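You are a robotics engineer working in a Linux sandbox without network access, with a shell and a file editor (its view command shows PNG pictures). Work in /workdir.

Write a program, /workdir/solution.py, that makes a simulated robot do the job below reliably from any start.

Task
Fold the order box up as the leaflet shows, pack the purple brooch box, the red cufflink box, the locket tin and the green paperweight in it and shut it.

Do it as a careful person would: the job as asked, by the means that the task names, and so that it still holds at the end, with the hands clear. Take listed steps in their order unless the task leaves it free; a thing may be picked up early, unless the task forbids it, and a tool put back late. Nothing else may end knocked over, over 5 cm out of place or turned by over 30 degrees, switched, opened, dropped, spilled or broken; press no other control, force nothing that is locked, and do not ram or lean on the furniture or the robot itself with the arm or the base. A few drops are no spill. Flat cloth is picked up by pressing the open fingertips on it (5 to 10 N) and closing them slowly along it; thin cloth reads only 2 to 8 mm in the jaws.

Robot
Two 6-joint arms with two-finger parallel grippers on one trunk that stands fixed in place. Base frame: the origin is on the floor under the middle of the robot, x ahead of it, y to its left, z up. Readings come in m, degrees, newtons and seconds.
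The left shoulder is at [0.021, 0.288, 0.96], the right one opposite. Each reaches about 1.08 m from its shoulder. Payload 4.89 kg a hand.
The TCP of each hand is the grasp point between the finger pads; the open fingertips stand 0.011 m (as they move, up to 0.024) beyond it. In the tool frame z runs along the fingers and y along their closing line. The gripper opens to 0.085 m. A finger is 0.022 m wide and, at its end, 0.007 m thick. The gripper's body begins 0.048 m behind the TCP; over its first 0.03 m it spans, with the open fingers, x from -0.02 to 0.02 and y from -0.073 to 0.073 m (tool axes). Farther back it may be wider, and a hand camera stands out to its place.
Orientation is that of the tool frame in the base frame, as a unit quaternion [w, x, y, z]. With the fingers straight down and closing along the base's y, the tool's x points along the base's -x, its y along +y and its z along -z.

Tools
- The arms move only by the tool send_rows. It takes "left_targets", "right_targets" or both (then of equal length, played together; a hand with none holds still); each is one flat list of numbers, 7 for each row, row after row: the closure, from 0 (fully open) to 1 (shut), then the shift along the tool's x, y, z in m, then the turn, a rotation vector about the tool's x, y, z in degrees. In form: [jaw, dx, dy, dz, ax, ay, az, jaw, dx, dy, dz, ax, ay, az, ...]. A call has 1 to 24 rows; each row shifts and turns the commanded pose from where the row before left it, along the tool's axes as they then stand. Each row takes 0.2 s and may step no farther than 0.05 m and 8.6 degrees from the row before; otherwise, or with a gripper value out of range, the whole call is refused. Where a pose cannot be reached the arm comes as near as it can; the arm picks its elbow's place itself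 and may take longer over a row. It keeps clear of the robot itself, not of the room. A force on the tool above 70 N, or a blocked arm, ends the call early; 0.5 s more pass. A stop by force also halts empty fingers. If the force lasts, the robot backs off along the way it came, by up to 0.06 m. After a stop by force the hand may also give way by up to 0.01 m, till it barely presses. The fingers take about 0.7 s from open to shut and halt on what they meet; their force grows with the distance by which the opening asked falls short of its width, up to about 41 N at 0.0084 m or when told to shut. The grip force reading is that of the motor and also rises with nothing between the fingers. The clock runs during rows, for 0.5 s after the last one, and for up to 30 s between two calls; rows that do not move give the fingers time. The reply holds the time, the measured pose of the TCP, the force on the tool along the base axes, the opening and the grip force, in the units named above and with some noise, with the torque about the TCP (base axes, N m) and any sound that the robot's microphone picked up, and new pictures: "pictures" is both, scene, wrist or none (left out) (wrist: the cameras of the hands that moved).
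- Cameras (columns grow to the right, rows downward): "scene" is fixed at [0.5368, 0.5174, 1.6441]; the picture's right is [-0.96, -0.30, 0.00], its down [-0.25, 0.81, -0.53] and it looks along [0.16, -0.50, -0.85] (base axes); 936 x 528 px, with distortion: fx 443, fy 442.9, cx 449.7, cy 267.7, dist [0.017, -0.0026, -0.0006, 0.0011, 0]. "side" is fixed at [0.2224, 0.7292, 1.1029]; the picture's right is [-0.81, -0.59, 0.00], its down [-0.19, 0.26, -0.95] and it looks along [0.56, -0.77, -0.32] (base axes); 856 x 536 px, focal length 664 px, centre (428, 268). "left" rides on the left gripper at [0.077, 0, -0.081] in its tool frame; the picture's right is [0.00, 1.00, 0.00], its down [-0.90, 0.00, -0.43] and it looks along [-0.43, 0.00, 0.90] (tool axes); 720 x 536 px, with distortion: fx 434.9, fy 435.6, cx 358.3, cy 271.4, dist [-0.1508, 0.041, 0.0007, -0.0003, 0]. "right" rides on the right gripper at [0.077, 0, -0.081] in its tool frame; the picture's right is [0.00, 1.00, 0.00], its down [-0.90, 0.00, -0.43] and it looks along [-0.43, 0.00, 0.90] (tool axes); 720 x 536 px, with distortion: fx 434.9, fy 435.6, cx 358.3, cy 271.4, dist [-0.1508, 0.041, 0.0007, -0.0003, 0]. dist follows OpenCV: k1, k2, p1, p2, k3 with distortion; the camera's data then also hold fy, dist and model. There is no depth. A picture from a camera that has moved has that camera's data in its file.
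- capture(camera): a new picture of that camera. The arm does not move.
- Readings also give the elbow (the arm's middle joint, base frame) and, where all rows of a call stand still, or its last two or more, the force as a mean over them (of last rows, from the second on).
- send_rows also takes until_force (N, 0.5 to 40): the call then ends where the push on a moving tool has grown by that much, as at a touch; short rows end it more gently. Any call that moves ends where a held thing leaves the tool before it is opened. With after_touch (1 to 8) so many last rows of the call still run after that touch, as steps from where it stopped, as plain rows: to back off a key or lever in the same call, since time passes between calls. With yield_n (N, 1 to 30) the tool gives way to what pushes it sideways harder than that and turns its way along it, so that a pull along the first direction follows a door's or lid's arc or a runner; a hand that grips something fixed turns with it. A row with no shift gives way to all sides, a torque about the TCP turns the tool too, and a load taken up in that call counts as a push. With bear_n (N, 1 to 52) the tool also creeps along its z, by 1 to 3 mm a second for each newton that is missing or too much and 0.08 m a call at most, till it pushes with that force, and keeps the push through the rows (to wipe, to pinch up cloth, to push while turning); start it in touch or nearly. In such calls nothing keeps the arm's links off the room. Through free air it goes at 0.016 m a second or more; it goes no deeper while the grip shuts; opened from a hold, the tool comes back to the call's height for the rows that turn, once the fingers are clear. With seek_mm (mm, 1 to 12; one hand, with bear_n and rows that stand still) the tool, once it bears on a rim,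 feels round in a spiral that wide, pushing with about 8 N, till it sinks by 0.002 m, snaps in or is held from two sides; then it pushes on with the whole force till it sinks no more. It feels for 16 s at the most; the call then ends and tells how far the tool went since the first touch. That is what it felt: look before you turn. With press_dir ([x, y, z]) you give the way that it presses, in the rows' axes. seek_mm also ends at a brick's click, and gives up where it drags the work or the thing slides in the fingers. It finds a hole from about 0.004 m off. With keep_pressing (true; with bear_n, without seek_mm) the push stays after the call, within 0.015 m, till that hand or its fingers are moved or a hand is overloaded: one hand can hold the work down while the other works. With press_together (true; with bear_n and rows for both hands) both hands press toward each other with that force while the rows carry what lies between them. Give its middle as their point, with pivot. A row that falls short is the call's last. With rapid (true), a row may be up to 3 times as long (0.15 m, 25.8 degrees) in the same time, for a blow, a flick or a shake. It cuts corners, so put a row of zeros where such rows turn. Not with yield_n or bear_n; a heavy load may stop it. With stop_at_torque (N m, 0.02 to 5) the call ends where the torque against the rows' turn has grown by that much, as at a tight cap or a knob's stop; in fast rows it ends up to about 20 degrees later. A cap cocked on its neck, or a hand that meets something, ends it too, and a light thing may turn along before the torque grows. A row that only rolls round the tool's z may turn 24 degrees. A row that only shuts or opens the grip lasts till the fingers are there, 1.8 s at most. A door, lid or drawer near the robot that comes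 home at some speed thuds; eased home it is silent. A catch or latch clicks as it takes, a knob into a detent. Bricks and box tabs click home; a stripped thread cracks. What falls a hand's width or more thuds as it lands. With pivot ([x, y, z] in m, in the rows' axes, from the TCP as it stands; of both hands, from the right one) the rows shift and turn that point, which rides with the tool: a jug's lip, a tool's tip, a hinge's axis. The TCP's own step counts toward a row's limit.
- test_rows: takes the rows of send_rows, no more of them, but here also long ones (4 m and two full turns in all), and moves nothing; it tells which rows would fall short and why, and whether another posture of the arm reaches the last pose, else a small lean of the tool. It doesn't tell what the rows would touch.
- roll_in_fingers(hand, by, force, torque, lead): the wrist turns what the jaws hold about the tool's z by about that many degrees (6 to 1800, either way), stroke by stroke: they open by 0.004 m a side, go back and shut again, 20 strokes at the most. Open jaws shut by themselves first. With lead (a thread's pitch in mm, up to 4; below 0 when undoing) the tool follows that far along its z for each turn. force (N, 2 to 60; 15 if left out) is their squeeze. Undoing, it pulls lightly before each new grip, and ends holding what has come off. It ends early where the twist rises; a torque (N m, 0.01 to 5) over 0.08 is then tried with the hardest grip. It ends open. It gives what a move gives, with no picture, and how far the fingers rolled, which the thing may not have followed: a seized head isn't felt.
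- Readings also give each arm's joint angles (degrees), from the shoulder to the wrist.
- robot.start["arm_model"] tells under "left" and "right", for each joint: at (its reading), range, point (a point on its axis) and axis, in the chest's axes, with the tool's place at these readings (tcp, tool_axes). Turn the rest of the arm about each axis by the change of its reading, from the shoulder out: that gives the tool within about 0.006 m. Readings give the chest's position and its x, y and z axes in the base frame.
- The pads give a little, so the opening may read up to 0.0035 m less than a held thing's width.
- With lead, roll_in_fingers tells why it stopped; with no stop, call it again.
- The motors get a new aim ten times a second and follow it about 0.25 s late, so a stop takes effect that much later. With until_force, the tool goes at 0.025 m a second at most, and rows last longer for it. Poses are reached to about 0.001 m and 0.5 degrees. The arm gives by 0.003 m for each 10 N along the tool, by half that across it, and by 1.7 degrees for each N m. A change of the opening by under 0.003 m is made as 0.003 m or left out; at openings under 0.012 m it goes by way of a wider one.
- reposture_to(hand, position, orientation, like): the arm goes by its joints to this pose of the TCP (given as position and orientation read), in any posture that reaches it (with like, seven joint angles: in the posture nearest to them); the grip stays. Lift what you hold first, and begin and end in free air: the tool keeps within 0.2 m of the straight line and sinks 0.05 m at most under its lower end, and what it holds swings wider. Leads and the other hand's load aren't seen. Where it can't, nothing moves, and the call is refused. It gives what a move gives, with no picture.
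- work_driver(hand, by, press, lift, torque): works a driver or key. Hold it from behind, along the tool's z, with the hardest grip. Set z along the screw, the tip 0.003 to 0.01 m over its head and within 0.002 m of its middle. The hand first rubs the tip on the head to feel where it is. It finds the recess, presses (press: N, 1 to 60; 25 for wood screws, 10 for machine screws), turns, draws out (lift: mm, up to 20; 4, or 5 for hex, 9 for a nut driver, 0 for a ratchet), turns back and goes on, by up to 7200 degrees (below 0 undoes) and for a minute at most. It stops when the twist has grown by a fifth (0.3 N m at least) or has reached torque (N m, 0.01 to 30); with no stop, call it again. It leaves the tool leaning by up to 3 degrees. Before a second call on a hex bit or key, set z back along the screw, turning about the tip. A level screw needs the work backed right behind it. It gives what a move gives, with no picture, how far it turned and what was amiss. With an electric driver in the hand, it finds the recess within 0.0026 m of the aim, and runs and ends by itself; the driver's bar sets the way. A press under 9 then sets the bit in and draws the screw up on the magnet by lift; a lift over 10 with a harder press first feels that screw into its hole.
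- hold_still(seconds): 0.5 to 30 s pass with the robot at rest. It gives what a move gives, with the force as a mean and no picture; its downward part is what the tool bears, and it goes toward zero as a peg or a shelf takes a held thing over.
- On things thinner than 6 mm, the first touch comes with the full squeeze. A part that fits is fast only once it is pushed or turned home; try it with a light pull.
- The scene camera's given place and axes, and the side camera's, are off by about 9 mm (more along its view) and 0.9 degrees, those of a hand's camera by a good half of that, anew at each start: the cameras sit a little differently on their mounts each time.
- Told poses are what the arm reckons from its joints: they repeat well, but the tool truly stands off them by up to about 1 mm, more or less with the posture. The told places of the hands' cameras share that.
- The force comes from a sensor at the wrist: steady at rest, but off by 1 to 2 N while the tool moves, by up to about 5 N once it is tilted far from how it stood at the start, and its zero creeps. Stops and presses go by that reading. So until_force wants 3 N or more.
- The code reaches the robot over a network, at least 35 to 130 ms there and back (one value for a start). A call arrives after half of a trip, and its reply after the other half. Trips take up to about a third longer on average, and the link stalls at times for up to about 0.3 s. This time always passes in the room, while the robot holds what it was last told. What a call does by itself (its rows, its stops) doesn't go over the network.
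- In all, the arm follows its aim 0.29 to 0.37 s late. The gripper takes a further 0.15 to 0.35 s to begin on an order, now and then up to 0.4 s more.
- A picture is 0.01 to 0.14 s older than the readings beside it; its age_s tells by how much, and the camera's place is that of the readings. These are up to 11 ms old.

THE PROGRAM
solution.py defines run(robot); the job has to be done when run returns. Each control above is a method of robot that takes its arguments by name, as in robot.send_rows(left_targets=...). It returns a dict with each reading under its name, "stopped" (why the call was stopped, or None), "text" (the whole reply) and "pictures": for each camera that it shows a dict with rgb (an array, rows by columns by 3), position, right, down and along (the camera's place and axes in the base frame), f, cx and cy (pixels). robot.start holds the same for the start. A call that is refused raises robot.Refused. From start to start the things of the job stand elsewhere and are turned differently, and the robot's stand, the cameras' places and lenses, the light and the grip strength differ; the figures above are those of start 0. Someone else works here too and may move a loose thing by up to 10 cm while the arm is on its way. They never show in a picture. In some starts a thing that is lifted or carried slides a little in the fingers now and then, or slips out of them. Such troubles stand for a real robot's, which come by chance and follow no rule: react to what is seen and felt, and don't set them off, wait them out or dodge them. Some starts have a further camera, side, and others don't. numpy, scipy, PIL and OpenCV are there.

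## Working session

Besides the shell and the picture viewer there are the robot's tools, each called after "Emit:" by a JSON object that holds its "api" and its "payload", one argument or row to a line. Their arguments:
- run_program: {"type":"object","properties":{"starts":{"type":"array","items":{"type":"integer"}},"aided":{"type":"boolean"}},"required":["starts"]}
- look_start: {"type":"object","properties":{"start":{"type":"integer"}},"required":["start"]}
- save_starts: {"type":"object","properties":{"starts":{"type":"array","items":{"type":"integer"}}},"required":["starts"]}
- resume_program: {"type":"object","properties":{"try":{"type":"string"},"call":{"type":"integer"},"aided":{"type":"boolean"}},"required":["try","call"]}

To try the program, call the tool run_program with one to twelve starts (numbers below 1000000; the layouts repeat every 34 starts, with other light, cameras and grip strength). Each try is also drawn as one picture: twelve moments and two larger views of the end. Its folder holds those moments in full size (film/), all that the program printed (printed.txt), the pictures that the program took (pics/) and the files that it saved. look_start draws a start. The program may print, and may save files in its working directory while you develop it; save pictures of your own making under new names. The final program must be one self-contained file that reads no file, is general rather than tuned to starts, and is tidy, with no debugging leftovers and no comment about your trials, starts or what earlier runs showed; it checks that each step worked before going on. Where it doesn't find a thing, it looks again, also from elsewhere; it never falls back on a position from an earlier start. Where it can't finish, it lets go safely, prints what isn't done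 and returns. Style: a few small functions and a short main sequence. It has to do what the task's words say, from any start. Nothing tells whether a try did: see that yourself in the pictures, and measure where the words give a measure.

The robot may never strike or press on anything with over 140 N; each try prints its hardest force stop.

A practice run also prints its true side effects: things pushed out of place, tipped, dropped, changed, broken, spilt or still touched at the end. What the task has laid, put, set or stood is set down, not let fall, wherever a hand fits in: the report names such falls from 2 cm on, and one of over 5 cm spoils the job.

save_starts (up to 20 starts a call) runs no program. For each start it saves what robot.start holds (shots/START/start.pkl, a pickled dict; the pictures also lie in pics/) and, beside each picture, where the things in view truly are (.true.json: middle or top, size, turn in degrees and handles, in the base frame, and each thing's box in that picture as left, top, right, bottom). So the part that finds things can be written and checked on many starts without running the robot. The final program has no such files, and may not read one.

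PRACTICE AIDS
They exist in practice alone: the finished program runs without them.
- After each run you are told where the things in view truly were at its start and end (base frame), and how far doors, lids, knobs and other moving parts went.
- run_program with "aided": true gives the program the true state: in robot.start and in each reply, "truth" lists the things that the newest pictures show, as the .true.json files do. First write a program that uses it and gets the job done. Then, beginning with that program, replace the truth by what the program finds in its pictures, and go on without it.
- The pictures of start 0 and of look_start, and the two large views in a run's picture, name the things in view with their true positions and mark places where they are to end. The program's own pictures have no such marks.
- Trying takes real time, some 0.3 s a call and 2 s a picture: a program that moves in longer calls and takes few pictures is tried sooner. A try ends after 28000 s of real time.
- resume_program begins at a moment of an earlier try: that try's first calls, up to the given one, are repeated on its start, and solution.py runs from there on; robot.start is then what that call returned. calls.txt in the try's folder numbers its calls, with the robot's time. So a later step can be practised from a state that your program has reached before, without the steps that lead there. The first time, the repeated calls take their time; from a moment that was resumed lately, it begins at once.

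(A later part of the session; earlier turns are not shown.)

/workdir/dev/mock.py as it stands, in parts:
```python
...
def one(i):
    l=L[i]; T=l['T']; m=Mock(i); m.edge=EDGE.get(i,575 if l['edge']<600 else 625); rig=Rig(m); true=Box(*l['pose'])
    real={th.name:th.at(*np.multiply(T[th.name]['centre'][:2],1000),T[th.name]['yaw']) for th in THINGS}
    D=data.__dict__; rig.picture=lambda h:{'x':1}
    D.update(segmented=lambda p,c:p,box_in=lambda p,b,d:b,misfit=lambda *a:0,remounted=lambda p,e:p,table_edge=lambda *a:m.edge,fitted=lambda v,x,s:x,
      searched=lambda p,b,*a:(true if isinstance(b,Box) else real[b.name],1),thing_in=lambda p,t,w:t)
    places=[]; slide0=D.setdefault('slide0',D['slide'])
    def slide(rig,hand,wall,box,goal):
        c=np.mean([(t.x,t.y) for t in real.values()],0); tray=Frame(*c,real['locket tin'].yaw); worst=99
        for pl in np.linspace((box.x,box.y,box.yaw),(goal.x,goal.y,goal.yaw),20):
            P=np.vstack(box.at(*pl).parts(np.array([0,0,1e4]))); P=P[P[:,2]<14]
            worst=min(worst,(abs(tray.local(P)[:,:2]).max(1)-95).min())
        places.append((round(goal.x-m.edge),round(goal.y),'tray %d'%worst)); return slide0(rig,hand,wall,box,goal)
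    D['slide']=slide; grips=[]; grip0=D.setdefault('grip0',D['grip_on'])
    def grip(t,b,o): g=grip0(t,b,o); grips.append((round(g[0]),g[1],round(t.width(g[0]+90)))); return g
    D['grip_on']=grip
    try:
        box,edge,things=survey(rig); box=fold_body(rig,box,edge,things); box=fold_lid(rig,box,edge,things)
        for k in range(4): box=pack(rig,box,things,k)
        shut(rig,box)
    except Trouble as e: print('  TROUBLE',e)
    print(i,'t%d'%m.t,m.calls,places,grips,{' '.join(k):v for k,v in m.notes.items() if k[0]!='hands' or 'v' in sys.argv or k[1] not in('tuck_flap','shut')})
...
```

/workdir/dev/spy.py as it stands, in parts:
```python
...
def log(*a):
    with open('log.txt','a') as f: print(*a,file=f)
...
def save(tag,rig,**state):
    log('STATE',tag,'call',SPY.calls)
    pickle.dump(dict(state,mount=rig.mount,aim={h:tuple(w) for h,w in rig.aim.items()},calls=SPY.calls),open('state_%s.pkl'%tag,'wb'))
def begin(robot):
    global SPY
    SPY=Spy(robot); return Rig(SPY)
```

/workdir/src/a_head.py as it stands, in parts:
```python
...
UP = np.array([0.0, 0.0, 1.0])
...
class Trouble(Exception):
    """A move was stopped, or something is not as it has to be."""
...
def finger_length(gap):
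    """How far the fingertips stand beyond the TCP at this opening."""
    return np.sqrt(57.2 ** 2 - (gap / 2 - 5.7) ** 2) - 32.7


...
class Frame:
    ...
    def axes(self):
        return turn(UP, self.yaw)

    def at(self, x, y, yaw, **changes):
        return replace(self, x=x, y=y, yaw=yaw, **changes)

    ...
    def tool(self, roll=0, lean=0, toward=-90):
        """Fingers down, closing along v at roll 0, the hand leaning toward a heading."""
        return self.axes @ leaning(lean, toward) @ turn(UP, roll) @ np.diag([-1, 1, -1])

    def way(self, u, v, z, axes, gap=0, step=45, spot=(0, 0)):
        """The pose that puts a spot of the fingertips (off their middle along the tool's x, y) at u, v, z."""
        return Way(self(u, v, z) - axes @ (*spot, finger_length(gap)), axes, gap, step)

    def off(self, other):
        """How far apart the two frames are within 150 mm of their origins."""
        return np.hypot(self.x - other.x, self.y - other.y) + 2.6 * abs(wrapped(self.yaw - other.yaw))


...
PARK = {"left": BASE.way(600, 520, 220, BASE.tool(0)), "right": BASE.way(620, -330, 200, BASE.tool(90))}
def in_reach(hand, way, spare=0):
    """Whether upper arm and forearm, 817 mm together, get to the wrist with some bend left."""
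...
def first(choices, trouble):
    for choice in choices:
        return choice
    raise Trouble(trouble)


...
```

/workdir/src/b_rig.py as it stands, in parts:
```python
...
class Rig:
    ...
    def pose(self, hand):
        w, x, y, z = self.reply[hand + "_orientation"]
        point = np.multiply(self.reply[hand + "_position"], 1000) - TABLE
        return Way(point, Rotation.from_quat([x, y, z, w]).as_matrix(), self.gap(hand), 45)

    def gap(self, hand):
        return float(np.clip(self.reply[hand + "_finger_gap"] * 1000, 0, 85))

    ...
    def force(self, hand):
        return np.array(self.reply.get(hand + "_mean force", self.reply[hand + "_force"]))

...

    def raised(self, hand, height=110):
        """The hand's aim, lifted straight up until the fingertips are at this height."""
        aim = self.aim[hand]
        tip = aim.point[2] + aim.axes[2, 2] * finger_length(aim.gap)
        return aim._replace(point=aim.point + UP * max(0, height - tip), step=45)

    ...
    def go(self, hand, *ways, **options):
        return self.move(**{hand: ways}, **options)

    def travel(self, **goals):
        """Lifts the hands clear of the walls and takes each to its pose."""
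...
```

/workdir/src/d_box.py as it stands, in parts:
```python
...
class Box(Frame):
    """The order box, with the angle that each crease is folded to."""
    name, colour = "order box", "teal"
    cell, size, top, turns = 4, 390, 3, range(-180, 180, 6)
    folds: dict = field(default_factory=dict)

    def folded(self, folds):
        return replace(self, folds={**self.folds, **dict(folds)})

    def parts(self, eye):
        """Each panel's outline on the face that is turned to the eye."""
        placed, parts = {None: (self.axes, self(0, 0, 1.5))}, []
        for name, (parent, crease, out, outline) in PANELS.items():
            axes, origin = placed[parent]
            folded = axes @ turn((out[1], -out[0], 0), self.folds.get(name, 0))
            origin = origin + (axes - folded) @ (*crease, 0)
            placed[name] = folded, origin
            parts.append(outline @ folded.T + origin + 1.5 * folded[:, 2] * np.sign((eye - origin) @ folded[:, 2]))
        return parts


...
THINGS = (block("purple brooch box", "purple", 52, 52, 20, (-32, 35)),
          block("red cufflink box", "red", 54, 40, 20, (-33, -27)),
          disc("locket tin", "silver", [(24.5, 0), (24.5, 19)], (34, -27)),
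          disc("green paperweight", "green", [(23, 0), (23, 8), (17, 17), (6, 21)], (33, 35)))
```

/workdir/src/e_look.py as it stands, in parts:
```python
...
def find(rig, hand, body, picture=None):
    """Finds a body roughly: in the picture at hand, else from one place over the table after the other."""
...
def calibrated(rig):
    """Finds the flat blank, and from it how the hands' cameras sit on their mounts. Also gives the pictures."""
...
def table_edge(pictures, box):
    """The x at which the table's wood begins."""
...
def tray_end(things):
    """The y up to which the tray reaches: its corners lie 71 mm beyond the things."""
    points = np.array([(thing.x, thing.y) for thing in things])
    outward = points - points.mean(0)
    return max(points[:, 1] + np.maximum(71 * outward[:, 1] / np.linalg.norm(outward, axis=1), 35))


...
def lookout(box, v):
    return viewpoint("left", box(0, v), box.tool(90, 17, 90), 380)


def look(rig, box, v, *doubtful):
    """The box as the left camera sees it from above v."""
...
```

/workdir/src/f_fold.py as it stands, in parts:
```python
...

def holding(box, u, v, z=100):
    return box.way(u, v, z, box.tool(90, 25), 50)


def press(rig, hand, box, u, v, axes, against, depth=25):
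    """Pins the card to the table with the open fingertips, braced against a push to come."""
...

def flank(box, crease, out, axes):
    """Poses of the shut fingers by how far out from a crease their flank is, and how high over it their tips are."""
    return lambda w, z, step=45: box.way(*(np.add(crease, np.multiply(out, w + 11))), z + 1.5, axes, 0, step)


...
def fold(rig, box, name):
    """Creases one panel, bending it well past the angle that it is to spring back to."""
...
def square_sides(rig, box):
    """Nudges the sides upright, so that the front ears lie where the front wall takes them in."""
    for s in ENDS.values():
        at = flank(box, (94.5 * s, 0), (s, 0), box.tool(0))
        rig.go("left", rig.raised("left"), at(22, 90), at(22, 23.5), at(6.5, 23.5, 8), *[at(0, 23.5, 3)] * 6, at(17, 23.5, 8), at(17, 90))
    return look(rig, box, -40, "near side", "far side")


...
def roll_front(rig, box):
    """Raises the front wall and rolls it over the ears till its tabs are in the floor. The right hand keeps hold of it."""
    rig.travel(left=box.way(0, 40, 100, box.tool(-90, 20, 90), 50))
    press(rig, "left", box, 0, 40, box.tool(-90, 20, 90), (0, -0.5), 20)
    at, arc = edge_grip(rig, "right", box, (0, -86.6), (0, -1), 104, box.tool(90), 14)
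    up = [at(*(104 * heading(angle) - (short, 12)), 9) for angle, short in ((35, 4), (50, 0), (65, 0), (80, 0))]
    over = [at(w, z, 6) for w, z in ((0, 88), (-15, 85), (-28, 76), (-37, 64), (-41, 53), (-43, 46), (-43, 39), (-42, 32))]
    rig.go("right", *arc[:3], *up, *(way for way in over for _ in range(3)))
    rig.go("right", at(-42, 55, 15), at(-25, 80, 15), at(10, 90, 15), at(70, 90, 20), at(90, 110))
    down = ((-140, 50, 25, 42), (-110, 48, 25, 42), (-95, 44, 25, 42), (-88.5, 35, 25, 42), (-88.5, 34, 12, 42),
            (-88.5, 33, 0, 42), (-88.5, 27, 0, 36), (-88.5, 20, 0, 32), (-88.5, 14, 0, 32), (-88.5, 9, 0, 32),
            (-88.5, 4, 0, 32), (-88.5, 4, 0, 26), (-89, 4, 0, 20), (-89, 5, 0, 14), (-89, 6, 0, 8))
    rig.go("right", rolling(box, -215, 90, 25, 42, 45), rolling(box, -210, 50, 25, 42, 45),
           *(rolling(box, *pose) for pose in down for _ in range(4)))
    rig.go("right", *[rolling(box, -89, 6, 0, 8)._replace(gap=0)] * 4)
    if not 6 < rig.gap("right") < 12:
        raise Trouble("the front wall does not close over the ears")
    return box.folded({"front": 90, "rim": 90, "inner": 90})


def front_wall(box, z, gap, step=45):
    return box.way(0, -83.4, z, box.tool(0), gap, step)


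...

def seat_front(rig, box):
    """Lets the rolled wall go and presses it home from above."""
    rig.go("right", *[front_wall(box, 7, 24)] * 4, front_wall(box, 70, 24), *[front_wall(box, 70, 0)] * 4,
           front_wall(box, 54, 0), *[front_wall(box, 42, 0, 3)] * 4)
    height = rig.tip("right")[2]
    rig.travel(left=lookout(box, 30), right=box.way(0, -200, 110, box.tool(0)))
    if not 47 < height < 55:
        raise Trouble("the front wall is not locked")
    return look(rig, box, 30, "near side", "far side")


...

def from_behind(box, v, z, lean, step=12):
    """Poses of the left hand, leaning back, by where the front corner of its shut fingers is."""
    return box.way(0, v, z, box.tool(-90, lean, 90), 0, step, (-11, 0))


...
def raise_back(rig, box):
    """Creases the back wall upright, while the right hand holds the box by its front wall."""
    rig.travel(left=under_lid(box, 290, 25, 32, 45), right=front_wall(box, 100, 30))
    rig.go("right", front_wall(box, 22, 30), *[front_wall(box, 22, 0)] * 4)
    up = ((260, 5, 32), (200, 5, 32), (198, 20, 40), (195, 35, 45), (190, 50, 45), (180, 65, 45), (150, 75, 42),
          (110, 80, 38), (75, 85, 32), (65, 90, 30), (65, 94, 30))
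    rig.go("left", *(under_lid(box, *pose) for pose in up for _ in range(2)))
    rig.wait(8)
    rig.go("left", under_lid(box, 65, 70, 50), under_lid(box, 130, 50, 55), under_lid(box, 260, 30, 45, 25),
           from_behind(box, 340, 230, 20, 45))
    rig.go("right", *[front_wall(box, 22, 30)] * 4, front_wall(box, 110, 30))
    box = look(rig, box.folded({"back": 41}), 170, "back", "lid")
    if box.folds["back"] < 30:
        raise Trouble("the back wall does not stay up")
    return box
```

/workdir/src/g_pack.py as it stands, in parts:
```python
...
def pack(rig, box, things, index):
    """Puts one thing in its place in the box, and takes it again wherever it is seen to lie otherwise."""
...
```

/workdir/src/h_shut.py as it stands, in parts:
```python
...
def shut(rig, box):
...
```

```bash
cd /workdir; python3 - <<'E'
s=open('src/f_fold.py').read()
a=s.index('def front_wall'); b=s.index('def seat_front'); s=s[:a]+s[b:]
a=s.index('def slide('); b=s.index('def from_behind'); s=s[:a]+s[b:]
a=s.index('def holding'); b=s.index('def flank')
s=s[:a]+'''def press(rig, hand, hover, brace, depth=25):
    """From a hover, pins the card to the table with the open fingertips, braced against a push to come."""
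    touch = hover.point - UP * (hover.point[2] + hover.axes[2] @ (0, 0, finger_length(hover.gap)) - 3 - 11 * abs(hover.axes[2, 0]))
    rig.go(hand, hover, hover._replace(point=touch + UP * 6), hover._replace(point=touch),
           hover._replace(point=touch + 4.5 * brace - (2, 0, depth), step=6))
    if rig.force(hand)[2] < 15:
        raise Trouble("the hand does not bear on the card")


def pinned(rig, box, u, v, brace):
    """Pins the card at u, v with the right hand, and gives the box as it then lies."""
    for _ in range(4):
        box = placed(rig, box)
        rig.travel(left=lookout(box, max(v, -110) + 70), right=holding(box, u, v))
        aimed, box = box, look(rig, box, max(v, -110) + 70)
        if box.off(aimed) < 15:
            press(rig, "right", holding(box, u, v), box.axes @ (*brace, 0))
            aimed, box = box, look(rig, box, max(v, -110) + 70)
            if box.off(aimed) < 10:
                return box
    raise Trouble("the box does not stay in its place")


'''+s[b:]
s=s.replace('''    rig.travel(left=box.way(0, 40, 100, box.tool(-90, 20, 90), 50))
    press(rig, "left", box, 0, 40, box.tool(-90, 20, 90), (0, -0.5), 20)
''','''    press(rig, "left", box.way(0, 40, 100, box.tool(-90, 20, 90), 50), -0.5 * box.axes[:, 1], 20)
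''')
s=s.replace('''    """Creases the back wall upright, while the right hand holds the box by its front wall."""
''','''    """Creases the back wall upright, while the right hand holds the box by its front wall."""
''').replace('right=front_wall(box, 100, 30))','right=front_wall(box, 80, 30))').replace('front_wall(box, 110, 30))','front_wall(box, 80, 30))')
open('src/f_fold.py','w').write(s)
s=open('src/b_rig.py').read().replace('height=110','height=80'); open('src/b_rig.py','w').write(s)
s=open('src/d_box.py').read()
s=s.replace('''    folds: dict = field(default_factory=dict)
''','''    folds: dict = field(default_factory=dict)
    table_edge: float = 0
    tray_end: float = 0
''').replace('''with the angle that each crease is folded to."""''','''with the angle that each crease is folded to, and the x and y that bound its room on the table."""''')
open('src/d_box.py','w').write(s)
E
cat > src/e_place.py <<'E'
# ---------------------------------------------------------------- sliding the box

def holding(box, u, v):
    """The right hand over a place at which it is to pin the card, leaning out of the left hand's way."""
    twist = 15 * (v > 100)
    return box.way(u, v, 75, box.tool(90 - twist, 25, -90 - twist), 50)


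def near_wall(box, z, gap, step=45):
    return box.way(-94.5, 20, z, box.tool(90), gap, step)


def front_wall(box, z, gap, step=45):
    return box.way(0, -83.4, z, box.tool(0), gap, step)


def suits(box, spare):
    """Whether the hands reach all that the next folds need, with the box on the table and clear of the tray."""
    if "front" in box.folds:
        length, needs = 96, [("left", box.way(151, 192, 90, box.tool(0))), ("right", holding(box, 15, 170))]
    elif "near side" in box.folds:
        length, needs = 208, [("left", box.way(133, -103, 85, box.tool(0, 14, 45))), ("right", holding(box, 0, -35)),
                              ("left", box.way(164, 10, 90, box.tool(0))), ("right", box.way(0, -57, 64, box.tool(90)))]
    else:
        return in_reach("right", holding(box, 0, -35), spare) and (not spare or box.y > box.tray_end + 222)
    return (box.y > box.tray_end + length + spare and 40 < box.x - box.table_edge < 135 and abs(box.yaw) < 8
            and all(in_reach(hand, way, spare / 2) for hand, way in needs))


def between(box, goal):
    places = np.linspace((box.x, box.y, box.yaw), (goal.x, goal.y, goal.yaw), int(box.off(goal) / 12) + 2)
    return [box.at(*place) for place in places]


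def drag(rig, box, goal):
    """Draws the flat blank along under the left fingertips. It follows most of the way."""
    def on_floor(box, z, step=45):
        return box.way(0, 40, z, box.tool(0), 85, step)

    rig.travel(left=on_floor(box, 60), right=PARK["right"])
    rig.go("left", on_floor(box, 10), on_floor(box, -9, 4), *(on_floor(place, -9) for place in between(box, goal)),
           on_floor(goal, 10, 6), on_floor(goal, 60))
    return goal.at(*(0.3 * box(0, 0) + 0.7 * goal(0, 0))[:2], goal.yaw)


def slide(rig, box, goal):
    """Pinches a standing wall and slides the box along by it."""
    hand, wall = ("right", front_wall) if "front" in box.folds else ("left", near_wall)
    rig.travel(**{**PARK, hand: wall(box, 75, 40)})
    rig.go(hand, wall(box, 18, 40), *[wall(box, 18, 0)] * 4)
    if rig.gap(hand) > 1:
        rig.go(hand, *(wall(place, 18, 0) for place in between(box, goal)))
        box = goal
    rig.go(hand, *[wall(box, 18, 36)] * 4, wall(box, 75, 36))
    rig.travel(right=box.way(0, -200, 100, box.tool(45)))
    return box


def placed(rig, box):
    """The box, brought to a place that suits the next folds unless it lies in one."""
    for _ in range(6):
        if suits(box, 0):
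            return box
        yaw, move, spare = (0, slide, 10) if "near side" in box.folds else (box.yaw, drag, 20)
        places = (box.at(box.table_edge + inset, y, yaw) for inset in range(110, 40, -10) for y in range(30, 400, 5))
        box = look(rig, move(rig, box, first((p for p in places if suits(p, spare)), "no place is in reach")), 40)
    raise Trouble("the box does not follow the hand")


E
cat > src/y_main.py <<'E'
# ---------------------------------------------------------------- the job

def survey(rig):
    """The blank and the things as they lie."""
    box, pictures = calibrated(rig)
    things, picture = [], None
    for thing in THINGS:
        thing, picture = find(rig, "right", thing, picture)
        things.append(thing)
    return replace(box, table_edge=table_edge(pictures, box), tray_end=tray_end(things)), things


def fold_body(rig, box):
    for name in ("near side", "far side", "far back ear", "near back ear", "far front ear", "near front ear"):
        box = fold(rig, box, name)
    box = roll_front(rig, square_sides(rig, box))
    return seat_front(rig, box)


def fold_lid(rig, box):
    for name in ("near wing", "far wing", "flap"):
        box = fold(rig, box, name)
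    return raise_back(rig, box)


E
cat > dev/r_body.py <<'E'
def run(robot):
    rig=begin(robot)
    box,things=survey(rig); t=SPY.pose()
    log('SURVEY',box,t,[(th.colour,round(th.x),round(th.y)) for th in things]); save('survey',rig,box=box,things=things)
    box=fold_body(rig,box); save('body',rig,box=box,things=things)
    box=fold_lid(rig,box); save('lid',rig,box=box,things=things)
    for i in range(4): box=pack(rig,box,things,i)
    save('packed',rig,box=box,things=things)
    box=shut(rig,box)
    log('SHUT',box,SPY.calls)
E
python3 - <<'E'
s=open('/workdir/dev/mock.py').read()
s=s.replace('''box,edge,things=survey(rig); box=fold_body(rig,box,edge,things); box=fold_lid(rig,box,edge,things)''','''box,things=survey(rig); box=fold_body(rig,box); box=fold_lid(rig,box)''')
s=s.replace("places=[]; slide0=D.setdefault('slide0',D['slide'])\n    def slide(rig,hand,wall,box,goal):","places=[]; slide0=D.setdefault('slide0',D['between'])\n    def slide(box,goal):").replace("return slide0(rig,hand,wall,box,goal)","return slide0(box,goal)").replace("D['slide']=slide","D['between']=slide")
s=s.replace("'tray %d'%worst","'t%d'%worst")
open('/workdir/dev/mock.py','w').write(s)
s=open('/workdir/dev/spy.py').read()
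s=s.replace("pickle.dump(dict(state,mount","state={k:([vars(t) for t in v] if isinstance(v,list) else vars(v)) for k,v in state.items()}\n    pickle.dump(dict(state,mount")
open('/workdir/dev/spy.py','w').write(s)
E
python3 dev/mock.py
```

```text
0 t593 209 [(110, 190, 't21'), (110, 30, 't55')] [(71, 0, 52), (-29, 0, 40), (67, 0, 49), (67, 0, 46)] {'reach left bend_in': 814, 'hands bend_in': (8, 8, 4)}
1 t579 203 [(110, 155, 't27')] [(113, 0, 52), (103, 0, 40), (64, 0, 49), (64, 0, 46)] {'hands bend_in': (8, 8, 4)}
2 t607 212 [(110, 160, 't28'), (110, 190, 't31'), (110, 45, 't19')] [(72, 0, 52), (-28, 0, 40), (68, 0, 49), (68, 6, 46)] {'reach left bend_in': 814, 'hands bend_in': (8, 8, 4), 'leaflet right pick': -3}
3 t592 209 [(110, 190, 't34'), (110, 65, 't34')] [(106, 0, 52), (6, 0, 40), (72, 0, 49), (72, 0, 46)] {'reach left bend_in': 814, 'hands bend_in': (8, 8, 4)}
4 t580 203 [(110, 175, 't17')] [(48, 0, 52), (38, 0, 40), (74, 0, 49), (74, 6, 46)] {'hands bend_in': (8, 8, 4)}
5 t601 212 [(110, 160, 't20'), (110, 190, 't21'), (110, 45, 't18')] [(58, 0, 52), (138, 0, 40), (69, 0, 49), (69, 0, 46)] {'reach left bend_in': 814, 'hands bend_in': (8, 8, 4)}
6 t591 209 [(110, 190, 't39'), (110, 50, 't16')] [(62, 0, 52), (52, 0, 40), (73, 0, 49), (73, 0, 46)] {'reach left bend_in': 814, 'hands bend_in': (8, 8, 4)}
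7 t592 209 [(110, 190, 't68'), (110, 40, 't32')] [(98, 6, 52), (88, 0, 40), (64, 0, 49), (64, 0, 46)] {'reach left bend_in': 814, 'hands bend_in': (8, 8, 4)}
8 t602 212 [(110, 210, 't33'), (110, 205, 't23'), (110, 95, 't17')] [(27, 0, 52), (17, 0, 40), (68, 0, 49), (68, 0, 46)] {'hands bend_in': (8, 8, 4)}
9 t579 203 [(110, 160, 't25')] [(99, 0, 52), (89, 0, 40), (65, 0, 49), (65, 0, 46)] {'hands bend_in': (8, 8, 4)}
10 t576 203 [(110, 115, 't25')] [(96, 0, 52), (86, 0, 40), (77, 0, 49), (77, 0, 46)] {'hands bend_in': (8, 8, 4)}
11 t579 203 [(110, 70, 't45')] [(50, 0, 52), (40, 0, 40), (76, 0, 49), (76, 0, 46)] {'reach left bend_in': 823, 'hands bend_in': (8, 8, 4), 'q6 left bend_in': 166}
12 t581 203 [(110, 150, 't21')] [(44, 0, 52), (34, 0, 40), (70, 0, 49), (70, 0, 46)] {'hands bend_in': (8, 8, 4)}
13 t590 209 [(110, 190, 't22'), (110, 70, 't44')] [(26, 0, 52), (106, 0, 40), (67, 0, 49), (67, 0, 46)] {'reach left bend_in': 814, 'hands bend_in': (8, 8, 4)}
14 t581 203 [(110, 175, 't28')] [(90, 0, 52), (80, 0, 40), (71, 0, 49), (71, 6, 46)] {'hands bend_in': (8, 8, 4)}
15 t579 203 [(110, 100, 't33')] [(105, 0, 52), (95, 0, 40), (71, 0, 49), (71, 0, 46)] {'hands bend_in': (8, 8, 4)}
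16 t590 209 [(110, 240, 't27'), (110, 130, 't21')] [(95, 0, 52), (85, 0, 40), (76, 0, 49), (76, 0, 46)] {'hands bend_in': (8, 8, 4)}
17 t594 209 [(110, 190, 't88'), (110, 30, 't99')] [(38, 0, 52), (28, 0, 40), (64, 0, 49), (64, 0, 46)] {'reach left bend_in': 814, 'hands bend_in': (8, 8, 4)}
18 t605 213 [(110, 205, 't32'), (110, 205, 't33'), (110, 90, 't18')] [(113, 0, 52), (103, 0, 40), (64, 0, 49), (64, 0, 46)] {'hands bend_in': (8, 8, 4)}
19 t593 209 [(110, 190, 't42'), (110, 30, 't99')] [(94, 0, 52), (84, 0, 40), (75, 0, 49), (75, 0, 46)] {'reach left bend_in': 814, 'hands bend_in': (8, 8, 4)}
20 t581 203 [(110, 140, 't40')] [(113, 0, 52), (13, 0, 40), (64, 0, 49), (64, 0, 46)] {'hands bend_in': (8, 8, 4)}
21 t594 209 [(110, 215, 't22'), (110, 105, 't15')] [(69, 0, 52), (-31, 0, 40), (65, 0, 49), (65, 0, 46)] {'hands bend_in': (8, 8, 4)}
22 t607 212 [(110, 305, 't19'), (50, 300, 't25'), (50, 190, 't21')] [(88, 0, 52), (-12, 0, 40), (69, 6, 49), (69, 6, 46)] {'hands bend_in': (8, 8, 4)}
23 t596 209 [(110, 190, 't99'), (110, 30, 't99')] [(101, 0, 52), (1, 0, 40), (67, 0, 49), (67, 0, 46)] {'reach left bend_in': 814, 'hands bend_in': (8, 8, 4), 'leaflet right pick': -3}
24 t595 209 [(110, 190, 't68'), (110, 30, 't98')] [(65, 0, 52), (-35, 0, 40), (76, 0, 49), (76, 0, 46)] {'reach left bend_in': 814, 'hands bend_in': (8, 8, 4)}
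25 t593 209 [(110, 190, 't25'), (110, 30, 't62')] [(110, 0, 52), (100, 0, 40), (76, 0, 49), (76, 0, 46)] {'reach left bend_in': 814, 'hands bend_in': (8, 8, 4)}
26 t580 203 [(110, 130, 't4')] [(35, 0, 52), (115, 0, 40), (76, 0, 49), (76, 0, 46)] {'hands bend_in': (8, 8, 4)}
27 t580 203 [(110, 125, 't22')] [(61, 0, 52), (-39, 0, 40), (72, 0, 49), (72, 0, 46)] {'hands bend_in': (8, 8, 4)}
28 t580 203 [(110, 70, 't44')] [(111, 0, 52), (101, 0, 40), (77, 0, 49), (77, 0, 46)] {'reach left bend_in': 823, 'hands bend_in': (8, 8, 4), 'q6 left bend_in': 166}
29 t580 203 [(110, 155, 't25')] [(79, 0, 52), (-21, 0, 40), (75, 0, 49), (75, 0, 46)] {'hands bend_in': (8, 8, 4)}
30 t591 209 [(110, 190, 't15'), (110, 80, 't18')] [(78, 0, 52), (68, 0, 40), (74, 0, 49), (74, 0, 46)] {'reach left bend_in': 814, 'hands bend_in': (8, 8, 4)}
31 t613 215 [(100, 210, 't70'), (100, 210, 't74'), (110, 205, 't56'), (110, 95, 't45')] [(37, 0, 52), (27, 0, 40), (63, 0, 49), (63, 0, 46)] {'hands bend_in': (8, 8, 4)}
32 t591 209 [(110, 190, 't27'), (110, 30, 't17')] [(39, 0, 52), (29, 0, 40), (65, 0, 49), (65, 0, 46)] {'reach left bend_in': 814, 'hands bend_in': (8, 8, 4)}
33 t581 203 [(110, 180, 't20')] [(48, 0, 52), (38, 0, 40), (74, 0, 49), (74, 6, 46)] {'hands bend_in': (8, 8, 4)}
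```

```bash
cd /workdir && wc -l src/*.py dev/*.py && cat src/a_head.py src/b_rig.py
```

```text
   114 src/a_head.py
   100 src/b_rig.py
   121 src/c_cam.py
   106 src/d_box.py
    92 src/e_look.py
    69 src/e_place.py
   184 src/f_fold.py
    98 src/g_pack.py
    59 src/h_shut.py
    25 src/y_main.py
    26 dev/base0.py
    28 dev/data.py
    24 dev/ex1.py
    43 dev/ex2.py
    33 dev/ex3.py
    27 dev/ex4.py
    29 dev/ex5.py
    41 dev/ex6.py
    25 dev/ex7.py
    22 dev/geo.py
    40 dev/kin.py
    19 dev/lay.py
    77 dev/mock.py
    19 dev/mv0.py
    53 dev/mv1.py
   104 dev/mv2.py
    10 dev/r_body.py
    15 dev/r_drag.py
    19 dev/r_survey.py
    17 dev/sheet.py
    66 dev/spy.py
   195 dev/st.py
    27 dev/tr.py
    23 dev/view.py
    61 dev/vis0.py
  2011 total
"""Folds the order box, packs the four things in it and shuts it.

Lengths are in mm and heights count from the table top. In the box's frame u runs across
the blank, away from the robot, and v along it, from the front wall to the lid.
"""
import re
from collections import namedtuple
from dataclasses import dataclass, field, replace

import cv2
import numpy as np
from scipy.ndimage import map_coordinates
from scipy.optimize import least_squares
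from scipy.spatial.transform import Rotation

HANDS = ("left", "right")
UP = np.array([0.0, 0.0, 1.0])
TABLE = np.array([0.0, 0.0, 740.0])
SHOULDER = {"left": np.array([60.0, 420.0, 220.0]), "right": np.array([60.0, -420.0, 220.0])}
CAMERA_MOUNT = np.array([77.0, 0.0, -81.0])
SIGHT = np.array([-0.29, 0.0, 0.96])


class Trouble(Exception):
    """A move was stopped, or something is not as it has to be."""


# ---------------------------------------------------------------- geometry

Way = namedtuple("Way", "point axes gap step")


def heading(degrees):
    return np.array([np.cos(np.radians(degrees)), np.sin(np.radians(degrees))])


def turn(axis, degrees):
    return cv2.Rodrigues(np.radians(np.multiply(axis, degrees, dtype=float)))[0]


def leaning(degrees, toward):
    return turn((*heading(toward + 90), 0), degrees)


def wrapped(degrees, period=360):
    return (degrees + period / 2) % period - period / 2


def finger_length(gap):
    """How far the fingertips stand beyond the TCP at this opening."""
    return np.sqrt(57.2 ** 2 - (gap / 2 - 5.7) ** 2) - 32.7


@dataclass
class Frame:
    """A level frame on the table."""
    x: float
    y: float
    yaw: float

    @property
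    def axes(self):
        return turn(UP, self.yaw)

    def at(self, x, y, yaw, **changes):
        return replace(self, x=x, y=y, yaw=yaw, **changes)

    def __call__(self, u, v, z=0):
        return self.axes @ (u, v, z) + (self.x, self.y, 0)

    def local(self, point):
        return (point - self(0, 0)) @ self.axes

    def tool(self, roll=0, lean=0, toward=-90):
        """Fingers down, closing along v at roll 0, the hand leaning toward a heading."""
        return self.axes @ leaning(lean, toward) @ turn(UP, roll) @ np.diag([-1, 1, -1])

    def way(self, u, v, z, axes, gap=0, step=45, spot=(0, 0)):
        """The pose that puts a spot of the fingertips (off their middle along the tool's x, y) at u, v, z."""
        return Way(self(u, v, z) - axes @ (*spot, finger_length(gap)), axes, gap, step)

    def off(self, other):
        """How far apart the two frames are within 150 mm of their origins."""
        return np.hypot(self.x - other.x, self.y - other.y) + 2.6 * abs(wrapped(self.yaw - other.yaw))


BASE = Frame(0, 0, 0)
PARK = {"left": BASE.way(600, 520, 220, BASE.tool(0)), "right": BASE.way(620, -330, 200, BASE.tool(90))}


def in_reach(hand, way, spare=0):
    """Whether upper arm and forearm, 817 mm together, get to the wrist with some bend left."""
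    fingers = way.axes[:, 2]
    wrist = way.point - 242 * fingers - SHOULDER[hand]
    swing = np.arctan2(wrist[1], wrist[0]) + np.arcsin(134 / np.hypot(*wrist[:2])) * np.sign(SHOULDER[hand][1])
    plane = np.array([(np.cos(swing), np.sin(swing), 0), UP])
    out, up = plane @ fingers
    return np.linalg.norm(plane @ wrist - 100 * np.array([-up, out]) / np.hypot(out, up)) <= 810 - spare


def first(choices, trouble):
    for choice in choices:
        return choice
    raise Trouble(trouble)


def viewpoint(hand, target, axes, distance, gap=85):
    """A pose in reach, leaning as little as may be, from which the camera sees the target clear of the fingers."""
    homeward = np.degrees(np.arctan2(*(SHOULDER[hand] - target)[1::-1]))
    leaned = (leaning(lean, homeward) @ axes for lean in range(0, 50, 6))
    ways = (Way(target - axes @ (distance * SIGHT + CAMERA_MOUNT), axes, gap, 45) for axes in leaned)
    return first((way for way in ways if in_reach(hand, way, 10)), "a view is out of reach")


# ---------------------------------------------------------------- the robot

class Rig:
    """Moves the hands through lists of poses and takes pictures."""

    def __init__(self, robot):
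        self.robot = robot
        self.reply = robot.hold_still(seconds=0.5)
        self.aim = {hand: self.pose(hand) for hand in HANDS}
        self.mount = {hand: np.zeros(6) for hand in HANDS}

    def pose(self, hand):
        w, x, y, z = self.reply[hand + "_orientation"]
        point = np.multiply(self.reply[hand + "_position"], 1000) - TABLE
        return Way(point, Rotation.from_quat([x, y, z, w]).as_matrix(), self.gap(hand), 45)

    def gap(self, hand):
        return float(np.clip(self.reply[hand + "_finger_gap"] * 1000, 0, 85))

    def tip(self, hand):
        pose = self.pose(hand)
        return pose.point + pose.axes[:, 2] * finger_length(pose.gap)

    def force(self, hand):
        return np.array(self.reply.get(hand + "_mean force", self.reply[hand + "_force"]))

    def wait(self, seconds):
        self.reply = self.robot.hold_still(seconds=seconds)

    def picture(self, hand):
        picture = dict(self.robot.capture(camera=hand)["pictures"][hand])
        picture["position"] = np.multiply(picture["position"], 1000) - TABLE
        picture["axes"] = np.column_stack([picture["right"], picture["down"], picture["along"]])
        return remounted(picture, self.mount[hand])

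    def raised(self, hand, height=80):
        """The hand's aim, lifted straight up until the fingertips are at this height."""
        aim = self.aim[hand]
        tip = aim.point[2] + aim.axes[2, 2] * finger_length(aim.gap)
        return aim._replace(point=aim.point + UP * max(0, height - tip), step=45)

    def divided(self, hand, ways):
        """One pose for each row on the straight lines through these poses."""
        last, rows = self.aim[hand], []
        for way in ways:
            shift = way.point - last.point
            spin = Rotation.from_matrix(last.axes.T @ way.axes).as_rotvec(degrees=True)
            roll = np.diff([np.degrees(np.arctan2(*-axes[1::-1, 0])) for axes in (last.axes, way.axes)])[0]
            if abs(roll) > 120 and roll * spin[2] > 0:  # the wrist can't turn the camera through straight ahead
                spin *= 1 - 360 / np.linalg.norm(spin)
            count = int(np.ceil(max(1, np.linalg.norm(shift) / way.step - 1e-6, np.linalg.norm(spin) / 8.4)))
            rows += [Way(last.point + shift * k / count, last.axes @ turn(spin, k / count), way.gap, 49)
                     for k in range(1, count + 1)]
            last = way
        return rows

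    def targets(self, hand, rows):
        numbers = []
        for row in rows:
            last, self.aim[hand] = self.aim[hand], row
            numbers += [1 - row.gap / 85, *(row.point - last.point) @ last.axes / 1000,
                        *Rotation.from_matrix(last.axes.T @ row.axes).as_rotvec(degrees=True)]
        return [float(number) for number in numbers]

    def move(self, left=(), right=(), carrying=False, **options):
        """Plays the poses; tells whether a touch asked for with until_force ended them."""
        plan = {hand: ways for hand, ways in zip(HANDS, (left, right)) if len(ways)}
        for _ in range(20):
            plan = {hand: self.divided(hand, ways) for hand, ways in plan.items()}
            length = max(map(len, plan.values()))
            plan = {hand: rows + rows[-1:] * (length - len(rows)) for hand, rows in plan.items()}
            rows = {hand + "_targets": self.targets(hand, plan[hand][:24]) for hand in plan}
            self.reply = self.robot.send_rows(pictures="none", **rows, **options)
            stop, done = self.reply["stopped"] or "", 24
            if "out of reach" in self.reply["text"]:
                stop = stop or "a pose is out of reach"
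            if stop:
                self.aim.update({hand: self.pose(hand)._replace(gap=self.aim[hand].gap) for hand in plan})
                if "left the tool" in stop and not carrying:
                    done = int(re.search(r"row (\d+)", stop).group(1)) - 1
                elif "until_force" in options and "limit" not in stop and "reach" not in stop:
                    return True
                else:
                    raise Trouble(stop)
            if done >= length:
                return False
            plan = {hand: rows[done:] for hand, rows in plan.items()}
        raise Trouble("the move does not come to its end")

    def go(self, hand, *ways, **options):
        return self.move(**{hand: ways}, **options)

    def travel(self, **goals):
        """Lifts the hands clear of the walls and takes each to its pose."""
        plan = {hand: [self.raised(hand), way] for hand, way in goals.items()
                if np.linalg.norm(way.point - self.aim[hand].point) > 12 or not np.allclose(way.axes, self.aim[hand].axes, atol=0.05)}
        if plan:
            self.move(**plan)
```

```bash
cd /workdir && cat src/c_cam.py src/d_box.py
```

```text
# ---------------------------------------------------------------- pictures

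COLOURS = {"teal": (160, 194, 0.3, 1), "purple": (245, 320, 0.25, 1), "red": (-14, 11, 0.5, 1),
           "green": (90, 157, 0.25, 1), "silver": (-30, 330, 0, 0.28)}


def remounted(picture, error):
    """The picture with its camera shifted (mm) and turned (degrees) along its own axes."""
    axes = picture["axes"]
    return {**picture, "position": picture["position"] + axes @ error[:3], "axes": axes @ turn(error[3:], 1)}


def project(picture, points):
    x, y, depth = np.moveaxis((points - picture["position"]) @ picture["axes"], -1, 0)
    x, y = (np.clip(c / np.maximum(depth, 1), -3, 3) for c in (x, y))
    k1, k2, p1, p2, k3 = picture.get("dist", np.zeros(5))
    r2 = np.minimum(x * x + y * y, 2)
    gain = 1 + r2 * (k1 + r2 * (k2 + r2 * k3))
    column = x * gain + 2 * p1 * x * y + p2 * (r2 + 2 * x * x)
    row = y * gain + 2 * p2 * x * y + p1 * (r2 + 2 * y * y)
    return np.stack([picture["f"] * column + picture["cx"], picture.get("fy", picture["f"]) * row + picture["cy"]], -1)


def sample(image, pixels, outside=0):
    return map_coordinates(image, [pixels[..., 1], pixels[..., 0]], output=float, order=1, cval=outside)


def grown(mask, pixels):
    return cv2.dilate(mask, cv2.getStructuringElement(cv2.MORPH_ELLIPSE, (2 * pixels + 1,) * 2))


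def solid(mask):
    """The mask without slits and holes."""
    mask = cv2.morphologyEx(mask, cv2.MORPH_CLOSE, np.ones((5, 5), np.uint8))
    return cv2.drawContours(mask, cv2.findContours(mask, cv2.RETR_EXTERNAL, cv2.CHAIN_APPROX_SIMPLE)[0], -1, 1, -1)


def distances(mask):
    """For each pixel, how far it lies outside the mask's rim; negative inside."""
    outside, inside = (cv2.distanceTransform(m, cv2.DIST_L2, cv2.DIST_MASK_PRECISE) for m in (1 - mask, mask))
    return outside - inside + mask - 0.5


def tones(picture):
    """Hue, saturation and value."""
    smooth = cv2.GaussianBlur(picture["rgb"].astype(np.float32) / 255, (0, 0), 0.7)
    return cv2.split(cv2.cvtColor(smooth, cv2.COLOR_RGB2HSV))


def segmented(picture, colour):
    """Adds the patches of a colour, and the ground: what surely is neither that nor the robot."""
    hue, saturation, value = tones(picture)
    low, high, palest, deepest = COLOURS[colour]
    mask = ((hue - low) % 360 <= high - low) & (palest <= saturation) & (saturation <= deepest) & (value > 0.05)
    mask = cv2.morphologyEx(mask.astype(np.uint8), cv2.MORPH_OPEN, np.ones((3, 3), np.uint8))
    ground = ((saturation > 0.3) & (value > 0.1)).astype(np.uint8)
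    ground = cv2.morphologyEx(ground & (1 - mask), cv2.MORPH_OPEN, np.ones((3, 3), np.uint8))
    mask = solid(mask) if colour != "silver" else cv2.morphologyEx(mask, cv2.MORPH_CLOSE, np.ones((7, 7), np.uint8))
    return {**picture, "mask": mask, "ground": ground & (1 - mask), "distance": distances(mask)}


def painted(shape, polygons):
    """A mask of convex shapes, each given by points in pixels."""
    mask = np.zeros(shape, np.uint8)
    for pixels in polygons:
        cv2.fillConvexPoly(mask, cv2.convexHull(np.round(pixels * 16).astype(np.int32)), 1, shift=4)
    return solid(mask)


def silhouette(picture, body):
    return painted(picture["mask"].shape, [project(picture, part) for part in body.parts(picture["position"])])


def misfit(picture, body):
    """Pixels that speak against the body being as given, for each one that speaks for it."""
    inside = silhouette(picture, body)
    band = cv2.dilate(inside, np.ones((41, 41), np.uint8)) - inside
    return (np.sum(inside & picture["ground"]) + np.sum(band & picture["mask"]) + 50) / (np.sum(inside & picture["mask"]) + 1)


def from_above(picture, image, xs, ys, z=0):
    """An image in the picture's pixels, laid on a level grid: rows along y, columns along x."""
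    return sample(image, project(picture, np.dstack(np.broadcast_arrays(xs, ys[:, None], z)))).astype(np.float32)


def searched(picture, body, within, turns):
    """The body, put where its outline matches the picture best, and how well it does (up to 1)."""
    eye, cell, cells = picture["position"], body.cell, body.size // body.cell
    grid = np.arange(-cells - within // cell, cells + within // cell + 1) * cell
    evidence = from_above(picture, picture["mask"] - picture["ground"].astype(float), body.x + grid, body.y + grid, body.top)
    best = 0, body
    for yaw in body.yaw + np.array(turns):
        rays = [part - eye for part in body.at(body.x, body.y, yaw).parts(eye)]
        shadows = [(eye + ray * (body.top - eye[2]) / ray[:, 2:] - body(0, 0))[:, :2] / cell + cells for ray in rays]
        inside = painted((2 * cells + 1,) * 2, shadows)
        band = grown(inside, 8) - inside
        pattern = (inside / inside.sum() - band / band.sum()).astype(np.float32) / 2
        _, score, _, (column, row) = cv2.minMaxLoc(cv2.matchTemplate(evidence, pattern, cv2.TM_CCORR))
        if score > best[0]:
            best = score, body.at(body.x + grid[column + cells], body.y + grid[row + cells], yaw)
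    return best[1], best[0]


def fitted(views, values, spread):
    """The values for which the outlines in views(values), pairs of picture and body, lie on the patches' rims."""
    def pixels(values):
        return [(picture, body, project(picture, np.vstack(body.parts(picture["position"]))))
                for picture, body in views(values)]

    def errors(values):
        return np.concatenate([sample(picture["distance"], points[rim]) - 0.6
                               for (picture, _, points), rim in zip(pixels(values), rims)] + [3 * (values - start) / spread])

    start = values
    for scale in (6, 2, 1):
        rims = [(sample(distances(silhouette(picture, body)), points, -9) > -1.3)
                & (sample(grown(picture["ground"], 3 + scale), points) > 0.5) for picture, body, points in pixels(values)]
        values = least_squares(errors, values, loss="cauchy", f_scale=scale, x_scale=spread, ftol=1e-3, max_nfev=20).x
    return values


# ---------------------------------------------------------------- the box and the things

def densely(corners, step=6):
    corners = np.array(corners, float)
    points = np.vstack([np.linspace(a, b, int(np.linalg.norm(b - a) / step) + 1, endpoint=False)
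                        for a, b in zip(corners, np.roll(corners, -1, 0))])
    return np.column_stack([points, np.zeros(len(points))])


def blank_panels():
    """For each panel of the flat blank: its parent, a point on its crease, the way out from there, its outline."""
    def across(*half):
        return densely(half + tuple((-u, v) for u, v in half[::-1]))

    panels = {
        "floor": (None, (0, 0), (0, 1), across((94.5, -86.6), (94.5, 86.6))),
        "front": ("floor", (0, -86.6), (0, -1), across((96, -86.6), (96, -135.5))),
        "rim": ("front", (0, -135.5), (0, -1), across((92.5, -135.5), (92.5, -142.3))),
        "inner": ("rim", (0, -142.3), (0, -1), across((92.3, -142.3), (89, -189.5))),
        "back": ("floor", (0, 86.6), (0, 1), across((95, 86.6), (95, 135.6))),
        "lid": ("back", (0, 135.6), (0, 1), across((90.5, 135.6), (90.5, 298.7))),
        "flap": ("lid", (0, 298.7), (0, 1), across((85, 298.7), (74, 339.7))),
    }
    outlines = {
        "side": [(94.5, -83.2), (144, -83.2), (144, 83.2), (94.5, 83.2)],
        "front ear": [(98.5, -83.2), (142, -83.2), (142, -123), (132.5, -143.4), (98.5, -143.4)],
        "back ear": [(98.5, 83.2), (142, 83.2), (142, 120.5), (132.5, 140), (98.5, 140)],
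        "wing": [(90, 142), (98.5, 144.5), (107.5, 150.8), (115, 159), (124, 173), (131, 187.5), (131, 276.3), (90, 292.3)],
        "tab": [(34, -189.5), (71, -189.5), (66, -192.7), (38, -192.7)],
    }
    for end, s in ENDS.items():
        creases = {"side": ("floor", (s * 94.5, 0), (s, 0)), "wing": ("lid", (s * 90, 0), (s, 0)),
                   "front ear": (end + " side", (0, -83.2), (0, -1)), "back ear": (end + " side", (0, 83.2), (0, 1)),
                   "tab": ("inner", (0, 0), (0, 1))}
        panels.update({f"{end} {name}": (*creases[name], densely(outlines[name]) * (s, 1, 1)) for name in creases})
    return panels


ENDS = {"near": -1, "far": 1}
PANELS = blank_panels()


@dataclass
class Box(Frame):
    """The order box, with the angle that each crease is folded to, and the x and y that bound its room on the table."""
    name, colour = "order box", "teal"
    cell, size, top, turns = 4, 390, 3, range(-180, 180, 6)
    folds: dict = field(default_factory=dict)
    table_edge: float = 0
    tray_end: float = 0

    def folded(self, folds):
        return replace(self, folds={**self.folds, **dict(folds)})

    def parts(self, eye):
        """Each panel's outline on the face that is turned to the eye."""
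        placed, parts = {None: (self.axes, self(0, 0, 1.5))}, []
        for name, (parent, crease, out, outline) in PANELS.items():
            axes, origin = placed[parent]
            folded = axes @ turn((out[1], -out[0], 0), self.folds.get(name, 0))
            origin = origin + (axes - folded) @ (*crease, 0)
            placed[name] = folded, origin
            parts.append(outline @ folded.T + origin + 1.5 * folded[:, 2] * np.sign((eye - origin) @ folded[:, 2]))
        return parts


@dataclass
class Thing(Frame):
    """A thing to pack, given by its outlines at some heights over its foot, with its place in the box."""
    name: str
    colour: str
    rings: list
    turns: range
    place: tuple
    foot: float = 12
    cell, size = 2, 70

    @property
    def top(self):
        return self.foot + self.rings[-1][0, 2]

    def width(self, bearing):
        """Its width along a heading of the base frame."""
        return np.ptp(self.rings[0][:, :2] @ heading(bearing - self.yaw))

    def parts(self, eye):
        return [np.vstack(self.rings) @ self.axes.T + self(0, 0, self.foot)]


def block(name, colour, length, width, height, place):
    outline = densely(np.array([(1, 1), (-1, 1), (-1, -1), (1, -1)]) * (length / 2, width / 2), 3)
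    return Thing(*TRAY_SIDE, 0, name, colour, [outline, outline + UP * height], range(0, 180, 10), place)


def disc(name, colour, profile, place):
    circle = np.array([(*heading(angle), 0) for angle in range(0, 360, 6)])
    return Thing(*TRAY_SIDE, 0, name, colour, [circle * radius + UP * z for radius, z in profile], range(1), place)


TRAY_SIDE = (790, -200)
THINGS = (block("purple brooch box", "purple", 52, 52, 20, (-32, 35)),
          block("red cufflink box", "red", 54, 40, 20, (-33, -27)),
          disc("locket tin", "silver", [(24.5, 0), (24.5, 19)], (34, -27)),
          disc("green paperweight", "green", [(23, 0), (23, 8), (17, 17), (6, 21)], (33, 35)))
```

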